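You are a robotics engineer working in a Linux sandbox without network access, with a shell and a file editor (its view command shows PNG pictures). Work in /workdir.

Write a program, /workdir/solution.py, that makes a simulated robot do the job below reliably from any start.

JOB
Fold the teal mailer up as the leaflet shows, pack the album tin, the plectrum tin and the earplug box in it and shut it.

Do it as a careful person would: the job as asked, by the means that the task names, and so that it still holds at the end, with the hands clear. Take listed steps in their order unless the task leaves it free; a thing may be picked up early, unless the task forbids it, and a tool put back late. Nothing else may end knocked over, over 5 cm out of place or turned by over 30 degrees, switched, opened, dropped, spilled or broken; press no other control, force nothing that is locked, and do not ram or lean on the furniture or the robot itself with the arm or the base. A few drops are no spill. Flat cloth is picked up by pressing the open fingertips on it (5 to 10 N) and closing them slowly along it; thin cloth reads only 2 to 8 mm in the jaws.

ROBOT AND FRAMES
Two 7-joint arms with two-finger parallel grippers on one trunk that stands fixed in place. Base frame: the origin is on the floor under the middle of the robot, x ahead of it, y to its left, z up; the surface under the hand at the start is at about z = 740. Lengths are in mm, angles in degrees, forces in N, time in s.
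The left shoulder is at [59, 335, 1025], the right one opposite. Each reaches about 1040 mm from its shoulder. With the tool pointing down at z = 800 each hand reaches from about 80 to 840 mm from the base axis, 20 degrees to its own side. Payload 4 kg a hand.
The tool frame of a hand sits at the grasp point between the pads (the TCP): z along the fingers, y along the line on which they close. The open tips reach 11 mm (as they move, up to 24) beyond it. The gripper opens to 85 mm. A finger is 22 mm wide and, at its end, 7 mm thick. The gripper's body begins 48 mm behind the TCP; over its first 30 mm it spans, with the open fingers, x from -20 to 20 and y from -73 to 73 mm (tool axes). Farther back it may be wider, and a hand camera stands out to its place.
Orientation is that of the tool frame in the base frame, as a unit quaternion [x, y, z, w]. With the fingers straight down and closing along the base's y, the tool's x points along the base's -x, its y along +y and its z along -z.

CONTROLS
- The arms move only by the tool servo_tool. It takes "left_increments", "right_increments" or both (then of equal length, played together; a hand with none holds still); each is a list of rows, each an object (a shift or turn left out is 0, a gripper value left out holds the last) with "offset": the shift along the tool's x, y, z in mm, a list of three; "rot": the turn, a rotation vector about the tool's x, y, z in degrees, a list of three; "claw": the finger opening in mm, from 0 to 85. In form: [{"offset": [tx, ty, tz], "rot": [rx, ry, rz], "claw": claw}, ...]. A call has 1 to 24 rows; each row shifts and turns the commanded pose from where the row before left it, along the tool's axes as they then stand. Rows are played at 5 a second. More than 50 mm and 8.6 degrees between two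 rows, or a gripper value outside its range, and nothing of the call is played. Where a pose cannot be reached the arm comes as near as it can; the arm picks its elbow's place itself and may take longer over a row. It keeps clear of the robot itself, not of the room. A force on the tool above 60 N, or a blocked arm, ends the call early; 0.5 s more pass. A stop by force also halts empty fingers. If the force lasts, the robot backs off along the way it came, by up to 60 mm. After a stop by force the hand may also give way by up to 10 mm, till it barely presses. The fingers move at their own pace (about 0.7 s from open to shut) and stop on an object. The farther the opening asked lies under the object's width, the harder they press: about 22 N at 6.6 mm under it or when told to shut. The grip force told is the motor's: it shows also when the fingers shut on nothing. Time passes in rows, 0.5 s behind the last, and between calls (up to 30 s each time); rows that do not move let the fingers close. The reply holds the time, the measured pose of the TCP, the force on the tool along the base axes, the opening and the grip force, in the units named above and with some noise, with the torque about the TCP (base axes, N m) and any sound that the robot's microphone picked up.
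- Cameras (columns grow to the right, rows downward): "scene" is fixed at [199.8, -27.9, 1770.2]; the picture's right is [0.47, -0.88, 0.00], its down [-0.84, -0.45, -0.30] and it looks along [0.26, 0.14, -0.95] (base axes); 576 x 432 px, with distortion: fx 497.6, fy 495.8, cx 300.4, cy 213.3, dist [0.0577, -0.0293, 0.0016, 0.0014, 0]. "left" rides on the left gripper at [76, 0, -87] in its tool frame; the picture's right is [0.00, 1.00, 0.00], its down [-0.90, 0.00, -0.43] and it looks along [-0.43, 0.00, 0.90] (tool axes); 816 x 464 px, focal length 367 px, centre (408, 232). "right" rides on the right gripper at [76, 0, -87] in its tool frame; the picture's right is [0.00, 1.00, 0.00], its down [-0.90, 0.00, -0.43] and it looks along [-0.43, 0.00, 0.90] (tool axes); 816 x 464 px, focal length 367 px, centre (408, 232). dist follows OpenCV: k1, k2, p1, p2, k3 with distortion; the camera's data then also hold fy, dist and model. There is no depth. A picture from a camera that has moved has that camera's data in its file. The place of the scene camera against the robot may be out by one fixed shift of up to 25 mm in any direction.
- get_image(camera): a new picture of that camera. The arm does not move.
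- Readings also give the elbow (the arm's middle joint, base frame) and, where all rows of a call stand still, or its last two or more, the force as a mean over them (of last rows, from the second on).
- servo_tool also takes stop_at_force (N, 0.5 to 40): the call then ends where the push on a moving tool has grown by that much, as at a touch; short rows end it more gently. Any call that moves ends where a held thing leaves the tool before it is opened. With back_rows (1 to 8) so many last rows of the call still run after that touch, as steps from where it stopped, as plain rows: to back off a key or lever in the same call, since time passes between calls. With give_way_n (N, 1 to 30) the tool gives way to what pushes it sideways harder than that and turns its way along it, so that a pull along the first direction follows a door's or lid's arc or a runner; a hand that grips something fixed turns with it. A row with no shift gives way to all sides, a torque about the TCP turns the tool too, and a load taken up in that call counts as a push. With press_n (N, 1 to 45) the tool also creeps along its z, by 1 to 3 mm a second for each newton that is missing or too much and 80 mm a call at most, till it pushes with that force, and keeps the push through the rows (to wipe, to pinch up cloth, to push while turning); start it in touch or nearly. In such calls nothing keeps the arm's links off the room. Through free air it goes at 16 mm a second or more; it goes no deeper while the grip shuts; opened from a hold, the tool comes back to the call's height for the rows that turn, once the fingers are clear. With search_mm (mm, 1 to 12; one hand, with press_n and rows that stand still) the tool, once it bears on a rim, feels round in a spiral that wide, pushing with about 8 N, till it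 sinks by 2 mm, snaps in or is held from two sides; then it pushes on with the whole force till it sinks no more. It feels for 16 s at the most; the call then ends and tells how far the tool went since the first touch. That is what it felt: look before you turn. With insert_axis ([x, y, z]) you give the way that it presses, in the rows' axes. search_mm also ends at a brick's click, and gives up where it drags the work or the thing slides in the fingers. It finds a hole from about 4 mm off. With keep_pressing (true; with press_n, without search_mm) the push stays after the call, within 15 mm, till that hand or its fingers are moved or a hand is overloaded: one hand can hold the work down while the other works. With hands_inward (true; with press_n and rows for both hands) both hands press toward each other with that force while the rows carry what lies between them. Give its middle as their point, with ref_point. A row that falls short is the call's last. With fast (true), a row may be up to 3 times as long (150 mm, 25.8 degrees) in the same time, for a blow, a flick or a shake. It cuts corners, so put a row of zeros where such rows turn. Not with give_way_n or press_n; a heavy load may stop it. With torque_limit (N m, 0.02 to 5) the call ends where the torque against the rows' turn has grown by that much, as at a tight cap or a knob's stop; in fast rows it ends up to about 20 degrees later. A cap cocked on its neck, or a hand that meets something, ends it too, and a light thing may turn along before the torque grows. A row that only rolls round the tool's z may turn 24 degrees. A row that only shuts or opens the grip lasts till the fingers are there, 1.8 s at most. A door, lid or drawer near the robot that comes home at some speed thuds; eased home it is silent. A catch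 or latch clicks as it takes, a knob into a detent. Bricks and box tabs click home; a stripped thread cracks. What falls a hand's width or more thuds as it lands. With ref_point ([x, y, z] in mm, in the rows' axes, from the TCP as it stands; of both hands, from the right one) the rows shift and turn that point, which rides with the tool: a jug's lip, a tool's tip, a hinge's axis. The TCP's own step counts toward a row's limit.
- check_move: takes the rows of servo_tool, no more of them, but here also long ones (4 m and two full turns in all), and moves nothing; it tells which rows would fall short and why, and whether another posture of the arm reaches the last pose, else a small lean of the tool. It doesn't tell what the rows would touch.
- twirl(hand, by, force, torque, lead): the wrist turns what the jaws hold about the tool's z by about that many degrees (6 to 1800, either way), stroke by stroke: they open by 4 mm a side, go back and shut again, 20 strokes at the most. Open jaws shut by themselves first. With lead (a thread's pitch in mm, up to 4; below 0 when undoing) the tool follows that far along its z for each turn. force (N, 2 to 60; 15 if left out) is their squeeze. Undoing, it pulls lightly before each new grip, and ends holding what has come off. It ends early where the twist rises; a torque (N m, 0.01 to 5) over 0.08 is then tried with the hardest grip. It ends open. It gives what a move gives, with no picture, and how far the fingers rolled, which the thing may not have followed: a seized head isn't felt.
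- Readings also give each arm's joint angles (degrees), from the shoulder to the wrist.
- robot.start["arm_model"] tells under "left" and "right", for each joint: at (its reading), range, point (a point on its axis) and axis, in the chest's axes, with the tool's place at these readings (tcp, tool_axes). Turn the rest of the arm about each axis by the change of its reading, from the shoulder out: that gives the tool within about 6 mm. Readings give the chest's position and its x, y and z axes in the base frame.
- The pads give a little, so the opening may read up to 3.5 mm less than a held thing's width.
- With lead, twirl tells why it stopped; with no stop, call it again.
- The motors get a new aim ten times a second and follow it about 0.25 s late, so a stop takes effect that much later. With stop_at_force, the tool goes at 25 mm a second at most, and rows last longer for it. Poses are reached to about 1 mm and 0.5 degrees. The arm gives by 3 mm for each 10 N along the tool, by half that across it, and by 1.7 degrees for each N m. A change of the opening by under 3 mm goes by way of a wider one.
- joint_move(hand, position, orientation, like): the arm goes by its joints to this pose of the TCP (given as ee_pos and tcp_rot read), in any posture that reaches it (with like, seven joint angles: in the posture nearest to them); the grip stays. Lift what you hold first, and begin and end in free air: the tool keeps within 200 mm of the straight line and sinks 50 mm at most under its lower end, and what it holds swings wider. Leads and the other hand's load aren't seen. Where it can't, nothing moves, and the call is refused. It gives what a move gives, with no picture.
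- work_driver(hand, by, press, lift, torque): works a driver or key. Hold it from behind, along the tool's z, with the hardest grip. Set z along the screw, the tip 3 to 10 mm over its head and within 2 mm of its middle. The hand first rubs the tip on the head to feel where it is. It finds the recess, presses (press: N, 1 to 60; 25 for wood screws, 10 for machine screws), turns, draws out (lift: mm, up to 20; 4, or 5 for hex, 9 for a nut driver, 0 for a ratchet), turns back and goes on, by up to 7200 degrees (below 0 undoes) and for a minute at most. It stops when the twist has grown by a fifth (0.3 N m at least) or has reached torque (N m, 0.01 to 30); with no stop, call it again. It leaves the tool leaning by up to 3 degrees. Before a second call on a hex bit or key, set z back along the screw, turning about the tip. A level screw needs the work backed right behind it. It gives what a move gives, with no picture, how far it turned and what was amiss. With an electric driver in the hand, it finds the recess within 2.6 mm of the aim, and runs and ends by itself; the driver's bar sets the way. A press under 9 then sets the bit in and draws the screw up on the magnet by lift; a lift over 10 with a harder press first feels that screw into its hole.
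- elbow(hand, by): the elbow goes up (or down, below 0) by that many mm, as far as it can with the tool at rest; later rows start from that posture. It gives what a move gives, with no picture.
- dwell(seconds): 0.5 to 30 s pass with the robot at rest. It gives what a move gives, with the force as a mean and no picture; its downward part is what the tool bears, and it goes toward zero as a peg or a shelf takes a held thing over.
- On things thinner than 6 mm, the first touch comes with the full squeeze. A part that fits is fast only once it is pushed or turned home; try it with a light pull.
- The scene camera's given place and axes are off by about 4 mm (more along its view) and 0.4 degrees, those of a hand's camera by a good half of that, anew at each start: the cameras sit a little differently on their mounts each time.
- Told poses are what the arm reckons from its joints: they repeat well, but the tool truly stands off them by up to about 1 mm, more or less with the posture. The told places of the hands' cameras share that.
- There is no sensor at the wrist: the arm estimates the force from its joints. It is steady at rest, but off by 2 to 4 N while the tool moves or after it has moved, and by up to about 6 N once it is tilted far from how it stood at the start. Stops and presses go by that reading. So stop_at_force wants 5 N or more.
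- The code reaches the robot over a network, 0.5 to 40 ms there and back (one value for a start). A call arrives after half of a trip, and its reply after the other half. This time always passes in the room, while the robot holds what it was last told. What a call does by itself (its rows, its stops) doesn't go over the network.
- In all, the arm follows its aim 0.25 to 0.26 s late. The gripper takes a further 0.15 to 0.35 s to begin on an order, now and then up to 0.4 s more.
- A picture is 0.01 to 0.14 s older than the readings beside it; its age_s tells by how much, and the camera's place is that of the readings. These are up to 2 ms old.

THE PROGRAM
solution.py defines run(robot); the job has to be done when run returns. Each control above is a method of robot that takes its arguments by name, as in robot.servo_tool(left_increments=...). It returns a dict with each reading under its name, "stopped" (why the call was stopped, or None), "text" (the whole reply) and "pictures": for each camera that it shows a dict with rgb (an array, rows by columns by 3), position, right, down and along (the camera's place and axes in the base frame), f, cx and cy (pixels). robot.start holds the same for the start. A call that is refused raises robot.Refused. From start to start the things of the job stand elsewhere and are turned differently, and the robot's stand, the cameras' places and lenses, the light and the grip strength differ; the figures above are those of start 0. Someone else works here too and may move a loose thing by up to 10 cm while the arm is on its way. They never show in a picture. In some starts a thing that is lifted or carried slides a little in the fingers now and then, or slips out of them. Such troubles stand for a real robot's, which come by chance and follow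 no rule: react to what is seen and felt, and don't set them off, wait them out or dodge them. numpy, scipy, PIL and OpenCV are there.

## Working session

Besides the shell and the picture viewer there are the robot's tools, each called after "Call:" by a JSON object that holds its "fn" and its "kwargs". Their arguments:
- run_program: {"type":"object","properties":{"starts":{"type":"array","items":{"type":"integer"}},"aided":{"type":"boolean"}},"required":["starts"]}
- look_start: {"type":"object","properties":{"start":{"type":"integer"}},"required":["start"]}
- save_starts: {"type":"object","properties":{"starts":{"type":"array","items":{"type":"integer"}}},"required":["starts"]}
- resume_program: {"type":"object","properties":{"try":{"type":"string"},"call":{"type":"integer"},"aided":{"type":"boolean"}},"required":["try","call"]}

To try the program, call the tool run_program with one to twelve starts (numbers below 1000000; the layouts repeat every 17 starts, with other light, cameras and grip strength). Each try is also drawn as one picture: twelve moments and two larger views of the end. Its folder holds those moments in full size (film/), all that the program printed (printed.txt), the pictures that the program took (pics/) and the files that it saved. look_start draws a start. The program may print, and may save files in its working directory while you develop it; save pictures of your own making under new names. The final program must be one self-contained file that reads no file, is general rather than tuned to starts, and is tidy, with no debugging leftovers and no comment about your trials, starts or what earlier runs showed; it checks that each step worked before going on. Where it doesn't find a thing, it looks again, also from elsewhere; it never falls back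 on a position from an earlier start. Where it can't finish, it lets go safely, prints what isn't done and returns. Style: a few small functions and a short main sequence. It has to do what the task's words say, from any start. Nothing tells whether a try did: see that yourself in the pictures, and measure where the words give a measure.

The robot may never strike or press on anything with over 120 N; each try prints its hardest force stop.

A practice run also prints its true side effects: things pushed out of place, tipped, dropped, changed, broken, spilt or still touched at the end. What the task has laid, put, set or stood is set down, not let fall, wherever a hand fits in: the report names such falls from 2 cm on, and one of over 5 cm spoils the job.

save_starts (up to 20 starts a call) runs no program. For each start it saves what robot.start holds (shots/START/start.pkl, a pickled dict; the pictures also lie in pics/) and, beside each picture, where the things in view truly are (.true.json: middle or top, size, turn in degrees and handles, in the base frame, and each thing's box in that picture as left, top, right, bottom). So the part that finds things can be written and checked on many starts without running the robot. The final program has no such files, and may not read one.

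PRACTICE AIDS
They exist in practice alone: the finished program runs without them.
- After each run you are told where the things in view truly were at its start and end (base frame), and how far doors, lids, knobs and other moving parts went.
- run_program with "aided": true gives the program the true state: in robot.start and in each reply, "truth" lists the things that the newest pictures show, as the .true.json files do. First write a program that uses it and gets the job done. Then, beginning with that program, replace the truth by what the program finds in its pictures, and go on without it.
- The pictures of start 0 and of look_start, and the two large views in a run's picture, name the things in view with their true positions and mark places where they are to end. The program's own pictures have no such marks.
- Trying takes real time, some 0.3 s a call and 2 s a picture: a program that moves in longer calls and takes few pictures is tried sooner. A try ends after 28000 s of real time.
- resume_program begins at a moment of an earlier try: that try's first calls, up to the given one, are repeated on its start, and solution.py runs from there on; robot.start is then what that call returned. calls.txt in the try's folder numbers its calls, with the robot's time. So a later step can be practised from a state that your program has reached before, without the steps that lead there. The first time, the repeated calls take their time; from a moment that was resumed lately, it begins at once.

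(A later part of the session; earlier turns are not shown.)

Call:
{"fn": "run_program", "kwargs": {"starts": [1,5,9,11,14,16], "aided": true}}

```text
start 1: the program ran to its end; ended at 654 s after 289 calls; force stops 0; side effects: none; picture: runs/037_start1/film.png
truly, at the start (base frame, mm): teal mailer middle [429.0, -82.0, 741.0], turned -85.0 degrees; album tin middle [444.0, 276.0, 748.0], turned -146.0 degrees; teal mailer inside top [433.0, -81.0, 743.0], turned -85.0 degrees; plectrum tin middle [640.0, 145.0, 748.0], turned -165.0 degrees; earplug box middle [663.0, -289.0, 748.0], turned 156.0 degrees; teal mailer left inner wall middle [413.0, 114.0, 741.0], turned to 0.0 degrees (shut 90.0, open 0.0); teal mailer left wall top middle [416.0, 76.0, 741.0], turned to 0.0 degrees (shut 90.0, open 0.0); teal mailer left back ear middle [508.0, 29.0, 741.0], turned to 0.0 degrees (shut 90.0, open 0.0); teal mailer left outer wall middle [419.0, 37.0, 741.0], turned to -0.0 degrees (shut 90.0, open 0.0); teal mailer left lid wing middle [597.0, 31.0, 741.0], turned to 0.0 degrees (shut 90.0, open 0.0); teal mailer right back ear middle [526.0, -178.0, 741.0], turned to 0.0 degrees (shut 90.0, open 0.0); teal mailer right wall top middle [443.0, -239.0, 741.0], turned to 0.0 degrees (shut 90.0, open 0.0); teal mailer right outer wall middle [440.0, -200.0, 741.0], turned to -0.0 degrees (shut 90.0, open 0.0); teal mailer right inner wall middle [446.0, -277.0, 741.0], turned to 0.0 degrees (shut 90.0, open 0.0); teal mailer right lid wing middle [614.0, -164.0, 741.0], turned to 0.0 degrees (shut 90.0, open 0.0); teal mailer back wall middle [519.0, -74.0, 741.0], turned to -0.0 degrees (shut 90.0, open 0.0)
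truly, at the end (base frame, mm): teal mailer middle [497.0, -10.0, 741.0], turned -89.0 degrees; teal mailer right wall top middle [499.0, -91.0, 813.0], turned to 83.8 degrees (shut 90.0, open 0.0); teal mailer left wall top middle [495.0, 70.0, 812.0], turned to 94.0 degrees (shut 90.0, open 0.0); teal mailer right front ear middle [467.0, -91.0, 777.0], turned to 89.5 degrees (shut 90.0, open 0.0); teal mailer left front ear middle [463.0, 69.0, 777.0], turned to 89.5 degrees (shut 90.0, open 0.0); teal mailer right outer wall middle [499.0, -94.0, 777.0], turned to 89.6 degrees (shut 90.0, open 0.0); teal mailer left outer wall middle [495.0, 73.0, 777.0], turned to 89.6 degrees (shut 90.0, open 0.0); teal mailer right inner wall middle [499.0, -87.0, 778.0], turned to 95.6 degrees (shut 90.0, open 0.0); teal mailer right lid wing middle [503.0, -81.0, 784.0], turned to 92.6 degrees (shut 90.0, open 0.0); teal mailer left inner wall middle [495.0, 66.0, 777.0], turned to 85.4 degrees (shut 90.0, open 0.0); teal mailer left lid wing middle [499.0, 59.0, 784.0], turned to 95.7 degrees (shut 90.0, open 0.0); teal mailer lid middle [499.0, -10.0, 810.0], turned to 93.2 degrees (shut 90.0, open 0.0); teal mailer front wall middle [441.0, -12.0, 777.0], turned to 87.0 degrees (shut 90.0, open 0.0); teal mailer tuck flap middle [447.0, -12.0, 776.0], turned to 86.2 degrees (shut 90.0, open 0.0); teal mailer back wall middle [551.0, -9.0, 777.0], turned to 89.3 degrees (shut 90.0, open 0.0); orange t-shirt middle [502.0, 598.0, 766.0], its own corners (two of the hem, then the upper outer ends) [[457.0, 619.0, 742.0], [509.0, 585.0, 767.0], [413.0, 688.0, 742.0], [472.0, 515.0, 741.0]], the middle of its top edge [582.0, 696.0, 743.0], 20% lying open
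truly, parts that move: teal mailer left inner wall turns from 90 (shut) to 0 (open) degrees: 0 at the start, 0 to 108.6 on the way, 85.4 at the end; teal mailer left wall top turns from 90 (shut) to 0 (open) degrees: 0 at the start, -1 to 99.3 on the way, 94 at the end; teal mailer left back ear turns from 90 (shut) to 0 (open) degrees: 0 at the start, -35.1 to 152.6 on the way, 89.5 at the end; teal mailer left outer wall turns from 90 (shut) to 0 (open) degrees: -0 at the start, -1.3 to 90.3 on the way, 89.6 at the end; teal mailer left lid wing turns from 90 (shut) to 0 (open) degrees: 0 at the start, 0 to 164.3 on the way, 95.7 at the end; teal mailer right back ear turns from 90 (shut) to 0 (open) degrees: 0 at the start, -35.1 to 156.7 on the way, 89.5 at the end; teal mailer right wall top turns from 90 (shut) to 0 (open) degrees: 0 at the start, -0.1 to 99.3 on the way, 83.8 at the end; teal mailer right outer wall turns from 90 (shut) to 0 (open) degrees: -0 at the start, -0 to 90.3 on the way, 89.6 at the end
Could not fold the front wall up: the front wall does not stay up.
Could not shut the lid: the lid does not stay shut.
The mailer is folded, packed and shut.

start 5: the program ran to its end; ended at 842 s after 372 calls; force stops 0; side effects: none; picture: runs/037_start5/film.png
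truly, at the start (base frame, mm): teal mailer middle [606.0, 44.0, 741.0], turned 84.0 degrees; album tin middle [472.0, 372.0, 748.0], turned -73.0 degrees; teal mailer inside top [602.0, 45.0, 743.0], turned 84.0 degrees; plectrum tin middle [631.0, 377.0, 748.0], turned 129.0 degrees; earplug box middle [405.0, -175.0, 748.0], turned -42.0 degrees; teal mailer left inner wall middle [587.0, -151.0, 741.0], turned to 0.0 degrees (shut 90.0, open 0.0); teal mailer left wall top middle [591.0, -113.0, 741.0], turned to 0.0 degrees (shut 90.0, open 0.0); teal mailer left back ear middle [509.0, -51.0, 741.0], turned to 0.0 degrees (shut 90.0, open 0.0); teal mailer left outer wall middle [595.0, -74.0, 741.0], turned to -0.0 degrees (shut 90.0, open 0.0); teal mailer left lid wing middle [421.0, -36.0, 741.0], turned to 0.0 degrees (shut 90.0, open 0.0); teal mailer left front ear middle [684.0, -68.0, 741.0], turned to -0.0 degrees (shut 90.0, open 0.0); teal mailer back wall middle [517.0, 53.0, 741.0], turned to -0.0 degrees (shut 90.0, open 0.0); teal mailer lid middle [430.0, 62.0, 741.0], turned to -0.0 degrees (shut 90.0, open 0.0); teal mailer right inner wall middle [625.0, 240.0, 741.0], turned to 0.0 degrees (shut 90.0, open 0.0); teal mailer right back ear middle [529.0, 156.0, 741.0], turned to 0.0 degrees (shut 90.0, open 0.0); teal mailer front wall middle [695.0, 36.0, 741.0], turned to 0.0 degrees (shut 90.0, open 0.0)
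truly, at the end (base frame, mm): teal mailer right wall top middle [459.0, 19.0, 813.0], turned to 81.4 degrees (shut 90.0, open 0.0); teal mailer left wall top middle [479.0, 178.0, 812.0], turned to 94.3 degrees (shut 90.0, open 0.0); teal mailer right outer wall middle [458.0, 16.0, 777.0], turned to 89.7 degrees (shut 90.0, open 0.0); teal mailer right inner wall middle [459.0, 23.0, 779.0], turned to 97.9 degrees (shut 90.0, open 0.0); teal mailer right lid wing middle [462.0, 29.0, 784.0], turned to 93.8 degrees (shut 90.0, open 0.0); teal mailer left outer wall middle [479.0, 182.0, 777.0], turned to 89.6 degrees (shut 90.0, open 0.0); teal mailer left inner wall middle [478.0, 174.0, 777.0], turned to 85.1 degrees (shut 90.0, open 0.0); teal mailer left lid wing middle [480.0, 166.0, 784.0], turned to 97.5 degrees (shut 90.0, open 0.0); teal mailer lid middle [470.0, 99.0, 810.0], turned to 91.8 degrees (shut 90.0, open 0.0); teal mailer front wall middle [415.0, 105.0, 777.0], turned to 89.7 degrees (shut 90.0, open 0.0); teal mailer tuck flap middle [418.0, 105.0, 776.0], turned to 87.8 degrees (shut 90.0, open 0.0); key switch middle [487.0, -395.0, 754.0], turned -90.0 degrees; key switch middle [537.0, -395.0, 754.0], turned -90.0 degrees; teal mailer back wall middle [522.0, 92.0, 777.0], turned to 90.7 degrees (shut 90.0, open 0.0); key switch middle [487.0, -455.0, 754.0], turned -90.0 degrees; key switch middle [537.0, -425.0, 754.0], turned -90.0 degrees
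truly, parts that move: teal mailer left inner wall turns from 90 (shut) to 0 (open) degrees: 0 at the start, 0 to 109 on the way, 85.1 at the end; teal mailer left wall top turns from 90 (shut) to 0 (open) degrees: 0 at the start, -0.9 to 98.7 on the way, 94.3 at the end; teal mailer left back ear turns from 90 (shut) to 0 (open) degrees: 0 at the start, -30.5 to 154.2 on the way, 89.5 at the end; teal mailer left outer wall turns from 90 (shut) to 0 (open) degrees: -0 at the start, -0.7 to 90.3 on the way, 89.6 at the end; teal mailer left lid wing turns from 90 (shut) to 0 (open) degrees: 0 at the start, 0 to 162.9 on the way, 97.5 at the end; teal mailer left front ear turns from 90 (shut) to 0 (open) degrees: -0 at the start, -27.8 to 146.2 on the way, 89.5 at the end; teal mailer back wall turns from 90 (shut) to 0 (open) degrees: -0 at the start, -0 to 90.7 on the way, 90.7 at the end; teal mailer lid turns from 90 (shut) to 0 (open) degrees: -0 at the start, -54.5 to 91.9 on the way, 91.8 at the end
Could not pack the plectrum tin: the plectrum tin did not get into the mailer.
Could not shut the lid: a pose was out of reach.
Could not shut the lid: the lid does not stay shut.
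Could not shut the lid: the lid does not stay shut.
The mailer is folded, packed and shut.

start 9: the program ran to its end; ended at 885 s after 411 calls; force stops 0; side effects: none; picture: runs/037_start9/film.png
truly, at the start (base frame, mm): teal mailer middle [462.0, -98.0, 741.0], turned -19.0 degrees; album tin middle [393.0, 206.0, 748.0], turned 103.0 degrees; teal mailer inside top [464.0, -95.0, 743.0], turned -19.0 degrees; plectrum tin middle [335.0, 76.0, 748.0], turned -109.0 degrees; earplug box middle [350.0, -295.0, 748.0], turned 144.0 degrees; teal mailer tuck flap middle [546.0, 149.0, 741.0], turned to -0.0 degrees (shut 90.0, open 0.0); teal mailer lid middle [519.0, 70.0, 741.0], turned to -0.0 degrees (shut 90.0, open 0.0); teal mailer left lid wing middle [426.0, 101.0, 741.0], turned to 0.0 degrees (shut 90.0, open 0.0); teal mailer right lid wing middle [612.0, 38.0, 741.0], turned to 0.0 degrees (shut 90.0, open 0.0); teal mailer back wall middle [491.0, -13.0, 741.0], turned to -0.0 degrees (shut 90.0, open 0.0); teal mailer left back ear middle [392.0, 18.0, 741.0], turned to 0.0 degrees (shut 90.0, open 0.0); teal mailer right front ear middle [533.0, -215.0, 741.0], turned to -0.0 degrees (shut 90.0, open 0.0); teal mailer right back ear middle [589.0, -48.0, 741.0], turned to 0.0 degrees (shut 90.0, open 0.0); teal mailer front wall middle [434.0, -183.0, 741.0], turned to 0.0 degrees (shut 90.0, open 0.0); teal mailer right outer wall middle [575.0, -136.0, 741.0], turned to -0.0 degrees (shut 90.0, open 0.0); teal mailer left outer wall middle [350.0, -60.0, 741.0], turned to -0.0 degrees (shut 90.0, open 0.0)
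truly, at the end (base frame, mm): teal mailer middle [491.0, -4.0, 741.0], turned -91.0 degrees; teal mailer right wall top middle [489.0, -84.0, 813.0], turned to 87.5 degrees (shut 90.0, open 0.0); teal mailer left wall top middle [493.0, 76.0, 813.0], turned to 81.4 degrees (shut 90.0, open 0.0); teal mailer right outer wall middle [489.0, -88.0, 777.0], turned to 89.6 degrees (shut 90.0, open 0.0); teal mailer left outer wall middle [493.0, 79.0, 777.0], turned to 89.7 degrees (shut 90.0, open 0.0); teal mailer right lid wing middle [493.0, -75.0, 784.0], turned to 92.0 degrees (shut 90.0, open 0.0); teal mailer right inner wall middle [489.0, -81.0, 778.0], turned to 92.0 degrees (shut 90.0, open 0.0); teal mailer left inner wall middle [492.0, 72.0, 779.0], turned to 97.9 degrees (shut 90.0, open 0.0); teal mailer left lid wing middle [496.0, 65.0, 784.0], turned to 95.0 degrees (shut 90.0, open 0.0); teal mailer lid middle [493.0, -4.0, 810.0], turned to 92.7 degrees (shut 90.0, open 0.0); key switch middle [487.0, -495.0, 754.0], turned -90.0 degrees; teal mailer front wall middle [437.0, -3.0, 777.0], turned to 90.6 degrees (shut 90.0, open 0.0); teal mailer tuck flap middle [440.0, -3.0, 776.0], turned to 86.8 degrees (shut 90.0, open 0.0); key switch middle [487.0, -525.0, 754.0], turned -90.0 degrees; switch holder middle [462.0, -540.0, 746.0], turned -90.0 degrees; pink knob middle [572.0, -485.0, 748.0], turned 90.0 degrees
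truly, parts that move: teal mailer tuck flap turns from 90 (shut) to 0 (open) degrees: -0 at the start, -0.4 to 119.3 on the way, 86.8 at the end; teal mailer lid turns from 90 (shut) to 0 (open) degrees: -0 at the start, -53.9 to 92.8 on the way, 92.7 at the end; teal mailer left lid wing turns from 90 (shut) to 0 (open) degrees: 0 at the start, 0 to 163.3 on the way, 95 at the end; teal mailer right lid wing turns from 90 (shut) to 0 (open) degrees: 0 at the start, -1.8 to 163.4 on the way, 92 at the end; teal mailer back wall turns from 90 (shut) to 0 (open) degrees: -0 at the start, -0 to 89.9 on the way, 89.8 at the end; teal mailer left back ear turns from 90 (shut) to 0 (open) degrees: 0 at the start, -27.8 to 154.4 on the way, 89.5 at the end; teal mailer right front ear turns from 90 (shut) to 0 (open) degrees: -0 at the start, -31.7 to 146 on the way, 89.5 at the end; teal mailer right back ear turns from 90 (shut) to 0 (open) degrees: 0 at the start, -27.8 to 149.3 on the way, 89.5 at the end
Could not fold the right side: the right wall's tabs are not in their slots.
Could not fold the right side: the right wall's tabs are not in their slots.
Could not fold the right side: the right wall's tabs are not in their slots.
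Could not pack the earplug box: the earplug box did not get into the mailer.
Could not shut the lid: the lid does not stay shut.
The mailer is folded, packed and shut.

start 11: the program ran to its end; ended at 716 s after 313 calls; force stops 0; side effects: none; picture: runs/037_start11/film.png
truly, at the start (base frame, mm): teal mailer middle [379.0, 177.0, 741.0], turned -118.0 degrees; album tin middle [390.0, 452.0, 748.0], turned -56.0 degrees; teal mailer inside top [382.0, 175.0, 743.0], turned -118.0 degrees; plectrum tin middle [652.0, 349.0, 748.0], turned 98.0 degrees; earplug box middle [446.0, -239.0, 748.0], turned 86.0 degrees; teal mailer right back ear middle [407.0, 44.0, 741.0], turned to 0.0 degrees (shut 90.0, open 0.0); teal mailer right wall top middle [304.0, 38.0, 741.0], turned to 0.0 degrees (shut 90.0, open 0.0); teal mailer right inner wall middle [285.0, 5.0, 741.0], turned to 0.0 degrees (shut 90.0, open 0.0); teal mailer right outer wall middle [322.0, 72.0, 741.0], turned to -0.0 degrees (shut 90.0, open 0.0); teal mailer right lid wing middle [488.0, 6.0, 741.0], turned to 0.0 degrees (shut 90.0, open 0.0); teal mailer left inner wall middle [472.0, 349.0, 741.0], turned to 0.0 degrees (shut 90.0, open 0.0); teal mailer back wall middle [458.0, 134.0, 741.0], turned to -0.0 degrees (shut 90.0, open 0.0); teal mailer left wall top middle [454.0, 316.0, 741.0], turned to 0.0 degrees (shut 90.0, open 0.0); teal mailer right front ear middle [252.0, 127.0, 741.0], turned to -0.0 degrees (shut 90.0, open 0.0); teal mailer lid middle [535.0, 92.0, 741.0], turned to -0.0 degrees (shut 90.0, open 0.0); teal mailer left outer wall middle [436.0, 281.0, 741.0], turned to -0.0 degrees (shut 90.0, open 0.0)
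truly, at the end (base frame, mm): teal mailer middle [405.0, 124.0, 741.0], turned -135.0 degrees; earplug box middle [559.0, -186.0, 748.0], turned -177.0 degrees; teal mailer right wall top middle [348.0, 67.0, 813.0], turned to 82.6 degrees (shut 90.0, open 0.0); teal mailer right lid wing middle [351.0, 76.0, 799.0], turned to 90.2 degrees (shut 90.0, open 0.0); teal mailer tuck flap middle [370.0, 159.0, 805.0], turned to 101.5 degrees (shut 90.0, open 0.0); teal mailer right outer wall middle [346.0, 65.0, 777.0], turned to 89.7 degrees (shut 90.0, open 0.0); teal mailer left wall top middle [462.0, 181.0, 812.0], turned to 94.2 degrees (shut 90.0, open 0.0); teal mailer right inner wall middle [351.0, 70.0, 778.0], turned to 96.8 degrees (shut 90.0, open 0.0); teal mailer left front ear middle [440.0, 202.0, 776.0], turned to 89.5 degrees (shut 90.0, open 0.0); teal mailer left lid wing middle [452.0, 177.0, 799.0], turned to 93.2 degrees (shut 90.0, open 0.0); teal mailer lid middle [406.0, 123.0, 825.0], turned to 75.3 degrees (shut 90.0, open 0.0); teal mailer front wall middle [367.0, 162.0, 777.0], turned to 89.3 degrees (shut 90.0, open 0.0); teal mailer left outer wall middle [464.0, 183.0, 777.0], turned to 89.6 degrees (shut 90.0, open 0.0); teal mailer left inner wall middle [459.0, 178.0, 777.0], turned to 85.2 degrees (shut 90.0, open 0.0); teal mailer back wall middle [443.0, 86.0, 777.0], turned to 91.1 degrees (shut 90.0, open 0.0); key switch middle [437.0, -395.0, 754.0], turned -90.0 degrees
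truly, parts that move: teal mailer right back ear turns from 90 (shut) to 0 (open) degrees: 0 at the start, -48.2 to 154.4 on the way, 89.5 at the end; teal mailer right wall top turns from 90 (shut) to 0 (open) degrees: 0 at the start, 0 to 96 on the way, 82.6 at the end; teal mailer right inner wall turns from 90 (shut) to 0 (open) degrees: 0 at the start, 0 to 109.1 on the way, 96.8 at the end; teal mailer right outer wall turns from 90 (shut) to 0 (open) degrees: -0 at the start, -0 to 90.3 on the way, 89.7 at the end; teal mailer right lid wing turns from 90 (shut) to 0 (open) degrees: 0 at the start, -0.7 to 161.7 on the way, 90.2 at the end; teal mailer left inner wall turns from 90 (shut) to 0 (open) degrees: 0 at the start, 0 to 109.6 on the way, 85.2 at the end; teal mailer back wall turns from 90 (shut) to 0 (open) degrees: -0 at the start, -0 to 91.1 on the way, 91.1 at the end; teal mailer left wall top turns from 90 (shut) to 0 (open) degrees: 0 at the start, -0.9 to 99.3 on the way, 94.2 at the end
Could not shut the lid: the lid does not stay shut.
Could not shut the lid: the lid does not stay shut.
Could not shut the lid: the lid does not stay shut.
Could not shut the lid: the lid does not stay shut.
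Not done: shut the lid.

start 14: the program ran to its end; ended at 771 s after 344 calls; force stops 0; side effects: none; picture: runs/037_start14/film.png
truly, at the start (base frame, mm): teal mailer middle [419.0, 101.0, 741.0], turned -69.0 degrees; album tin middle [312.0, 439.0, 748.0], turned -102.0 degrees; teal mailer inside top [422.0, 103.0, 743.0], turned -69.0 degrees; plectrum tin middle [548.0, 483.0, 748.0], turned -34.0 degrees; earplug box middle [374.0, -169.0, 748.0], turned -40.0 degrees; teal mailer right front ear middle [374.0, -27.0, 741.0], turned to -0.0 degrees (shut 90.0, open 0.0); teal mailer front wall middle [335.0, 70.0, 741.0], turned to 0.0 degrees (shut 90.0, open 0.0); teal mailer right outer wall middle [461.0, -10.0, 741.0], turned to -0.0 degrees (shut 90.0, open 0.0); teal mailer right wall top middle [475.0, -46.0, 741.0], turned to 0.0 degrees (shut 90.0, open 0.0); teal mailer right inner wall middle [489.0, -82.0, 741.0], turned to 0.0 degrees (shut 90.0, open 0.0); teal mailer left front ear middle [299.0, 167.0, 741.0], turned to -0.0 degrees (shut 90.0, open 0.0); teal mailer right back ear middle [538.0, 36.0, 741.0], turned to 0.0 degrees (shut 90.0, open 0.0); teal mailer back wall middle [502.0, 134.0, 741.0], turned to -0.0 degrees (shut 90.0, open 0.0); teal mailer left outer wall middle [376.0, 213.0, 741.0], turned to -0.0 degrees (shut 90.0, open 0.0); teal mailer left lid wing middle [549.0, 257.0, 741.0], turned to 0.0 degrees (shut 90.0, open 0.0); teal mailer left back ear middle [464.0, 230.0, 741.0], turned to 0.0 degrees (shut 90.0, open 0.0)
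truly, at the end (base frame, mm): teal mailer middle [493.0, 85.0, 741.0], turned -87.0 degrees; album tin middle [496.0, 91.0, 751.0], turned -179.0 degrees; teal mailer inside top [497.0, 85.0, 743.0], turned -87.0 degrees; plectrum tin middle [498.0, 83.0, 767.0], turned -177.0 degrees; earplug box middle [497.0, 84.0, 783.0], turned 3.0 degrees; teal mailer left lid wing middle [499.0, 156.0, 848.0], turned to 93.1 degrees (shut 90.0, open 0.0); teal mailer right lid wing middle [506.0, 15.0, 848.0], turned to 93.0 degrees (shut 90.0, open 0.0); teal mailer left wall top middle [489.0, 165.0, 813.0], turned to 87.0 degrees (shut 90.0, open 0.0); teal mailer tuck flap middle [471.0, 84.0, 904.0], turned to 68.3 degrees (shut 90.0, open 0.0); teal mailer right wall top middle [498.0, 5.0, 813.0], turned to 80.1 degrees (shut 90.0, open 0.0); teal mailer left outer wall middle [489.0, 168.0, 777.0], turned to 89.6 degrees (shut 90.0, open 0.0); teal mailer right outer wall middle [498.0, 2.0, 777.0], turned to 89.7 degrees (shut 90.0, open 0.0); teal mailer left inner wall middle [489.0, 161.0, 778.0], turned to 92.4 degrees (shut 90.0, open 0.0); teal mailer right inner wall middle [497.0, 9.0, 779.0], turned to 99.3 degrees (shut 90.0, open 0.0); teal mailer lid middle [526.0, 87.0, 860.0], turned to 27.4 degrees (shut 90.0, open 0.0); teal mailer front wall middle [440.0, 82.0, 777.0], turned to 90.4 degrees (shut 90.0, open 0.0)
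truly, parts that move: teal mailer right front ear turns from 90 (shut) to 0 (open) degrees: -0 at the start, -27.8 to 142.5 on the way, 89.5 at the end; teal mailer front wall turns from 90 (shut) to 0 (open) degrees: 0 at the start, 0 to 148.6 on the way, 90.4 at the end; teal mailer right outer wall turns from 90 (shut) to 0 (open) degrees: -0 at the start, -0 to 90.3 on the way, 89.7 at the end; teal mailer right wall top turns from 90 (shut) to 0 (open) degrees: 0 at the start, 0 to 92.8 on the way, 80.1 at the end; teal mailer right inner wall turns from 90 (shut) to 0 (open) degrees: 0 at the start, 0 to 110.3 on the way, 99.3 at the end; teal mailer left front ear turns from 90 (shut) to 0 (open) degrees: -0 at the start, -27.8 to 150.1 on the way, 89.5 at the end; teal mailer right back ear turns from 90 (shut) to 0 (open) degrees: 0 at the start, -31.9 to 155.9 on the way, 89.5 at the end; teal mailer back wall turns from 90 (shut) to 0 (open) degrees: -0 at the start, -0 to 90.8 on the way, 88.5 at the end
Could not pack the album tin: the album tin did not get into the mailer.
Could not pack the album tin: the album tin did not get into the mailer.
Could not pack the plectrum tin: the plectrum tin did not get into the mailer.
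Could not shut the lid: a pose was out of reach.
The mailer is folded, packed and shut.

start 16: the program ran to its end; ended at 630 s after 277 calls; force stops 0; side effects: none; picture: runs/037_start16/film.png
truly, at the start (base frame, mm): teal mailer middle [573.0, -48.0, 741.0], turned -132.0 degrees; album tin middle [450.0, 226.0, 748.0], turned -22.0 degrees; teal mailer inside top [576.0, -51.0, 743.0], turned -132.0 degrees; plectrum tin middle [824.0, 260.0, 748.0], turned -117.0 degrees; earplug box middle [601.0, -357.0, 748.0], turned 41.0 degrees; teal mailer right inner wall middle [441.0, -193.0, 741.0], turned to 0.0 degrees (shut 90.0, open 0.0); teal mailer right wall top middle [467.0, -165.0, 741.0], turned to 0.0 degrees (shut 90.0, open 0.0); teal mailer right back ear middle [568.0, -184.0, 741.0], turned to 0.0 degrees (shut 90.0, open 0.0); teal mailer right outer wall middle [493.0, -136.0, 741.0], turned to -0.0 degrees (shut 90.0, open 0.0); teal mailer right lid wing middle [638.0, -240.0, 741.0], turned to 0.0 degrees (shut 90.0, open 0.0); teal mailer right front ear middle [438.0, -65.0, 741.0], turned to -0.0 degrees (shut 90.0, open 0.0); teal mailer left front ear middle [578.0, 88.0, 741.0], turned to -0.0 degrees (shut 90.0, open 0.0); teal mailer back wall middle [639.0, -109.0, 741.0], turned to -0.0 degrees (shut 90.0, open 0.0); teal mailer lid middle [704.0, -168.0, 741.0], turned to -0.0 degrees (shut 90.0, open 0.0); teal mailer front wall middle [507.0, 12.0, 741.0], turned to 0.0 degrees (shut 90.0, open 0.0); teal mailer left wall top middle [680.0, 68.0, 741.0], turned to 0.0 degrees (shut 90.0, open 0.0)
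truly, at the end (base frame, mm): teal mailer right wall top middle [529.0, -84.0, 813.0], turned to 82.3 degrees (shut 90.0, open 0.0); teal mailer left wall top middle [532.0, 77.0, 812.0], turned to 93.5 degrees (shut 90.0, open 0.0); teal mailer right outer wall middle [529.0, -87.0, 777.0], turned to 89.7 degrees (shut 90.0, open 0.0); teal mailer left outer wall middle [532.0, 80.0, 777.0], turned to 89.6 degrees (shut 90.0, open 0.0); teal mailer right inner wall middle [529.0, -80.0, 778.0], turned to 97.1 degrees (shut 90.0, open 0.0); teal mailer right lid wing middle [534.0, -74.0, 784.0], turned to 93.0 degrees (shut 90.0, open 0.0); teal mailer left inner wall middle [532.0, 73.0, 777.0], turned to 85.9 degrees (shut 90.0, open 0.0); teal mailer left lid wing middle [537.0, 66.0, 784.0], turned to 93.8 degrees (shut 90.0, open 0.0); teal mailer lid middle [534.0, -4.0, 810.0], turned to 93.9 degrees (shut 90.0, open 0.0); teal mailer front wall middle [477.0, -2.0, 777.0], turned to 90.6 degrees (shut 90.0, open 0.0); teal mailer tuck flap middle [481.0, -3.0, 776.0], turned to 85.6 degrees (shut 90.0, open 0.0); key switch middle [537.0, -545.0, 754.0], turned -90.0 degrees; teal mailer back wall middle [586.0, -5.0, 777.0], turned to 88.6 degrees (shut 90.0, open 0.0); key switch middle [587.0, -545.0, 754.0], turned -90.0 degrees; key switch middle [537.0, -575.0, 754.0], turned -90.0 degrees; key switch middle [587.0, -575.0, 754.0], turned -90.0 degrees
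truly, parts that move: teal mailer right inner wall turns from 90 (shut) to 0 (open) degrees: 0 at the start, 0 to 109.4 on the way, 97.1 at the end; teal mailer right wall top turns from 90 (shut) to 0 (open) degrees: 0 at the start, -0.1 to 97.6 on the way, 82.3 at the end; teal mailer right back ear turns from 90 (shut) to 0 (open) degrees: 0 at the start, -28.7 to 148.5 on the way, 89.5 at the end; teal mailer right outer wall turns from 90 (shut) to 0 (open) degrees: -0 at the start, -0 to 90.3 on the way, 89.7 at the end; teal mailer right lid wing turns from 90 (shut) to 0 (open) degrees: 0 at the start, -2.4 to 161 on the way, 93 at the end; teal mailer right front ear turns from 90 (shut) to 0 (open) degrees: -0 at the start, -32.1 to 144.8 on the way, 89.5 at the end; teal mailer left front ear turns from 90 (shut) to 0 (open) degrees: -0 at the start, -32.1 to 151.4 on the way, 89.5 at the end; teal mailer back wall turns from 90 (shut) to 0 (open) degrees: -0 at the start, -0 to 89.4 on the way, 88.6 at the end
Could not shut the lid: the lid does not stay shut.
The mailer is folded, packed and shut.
```

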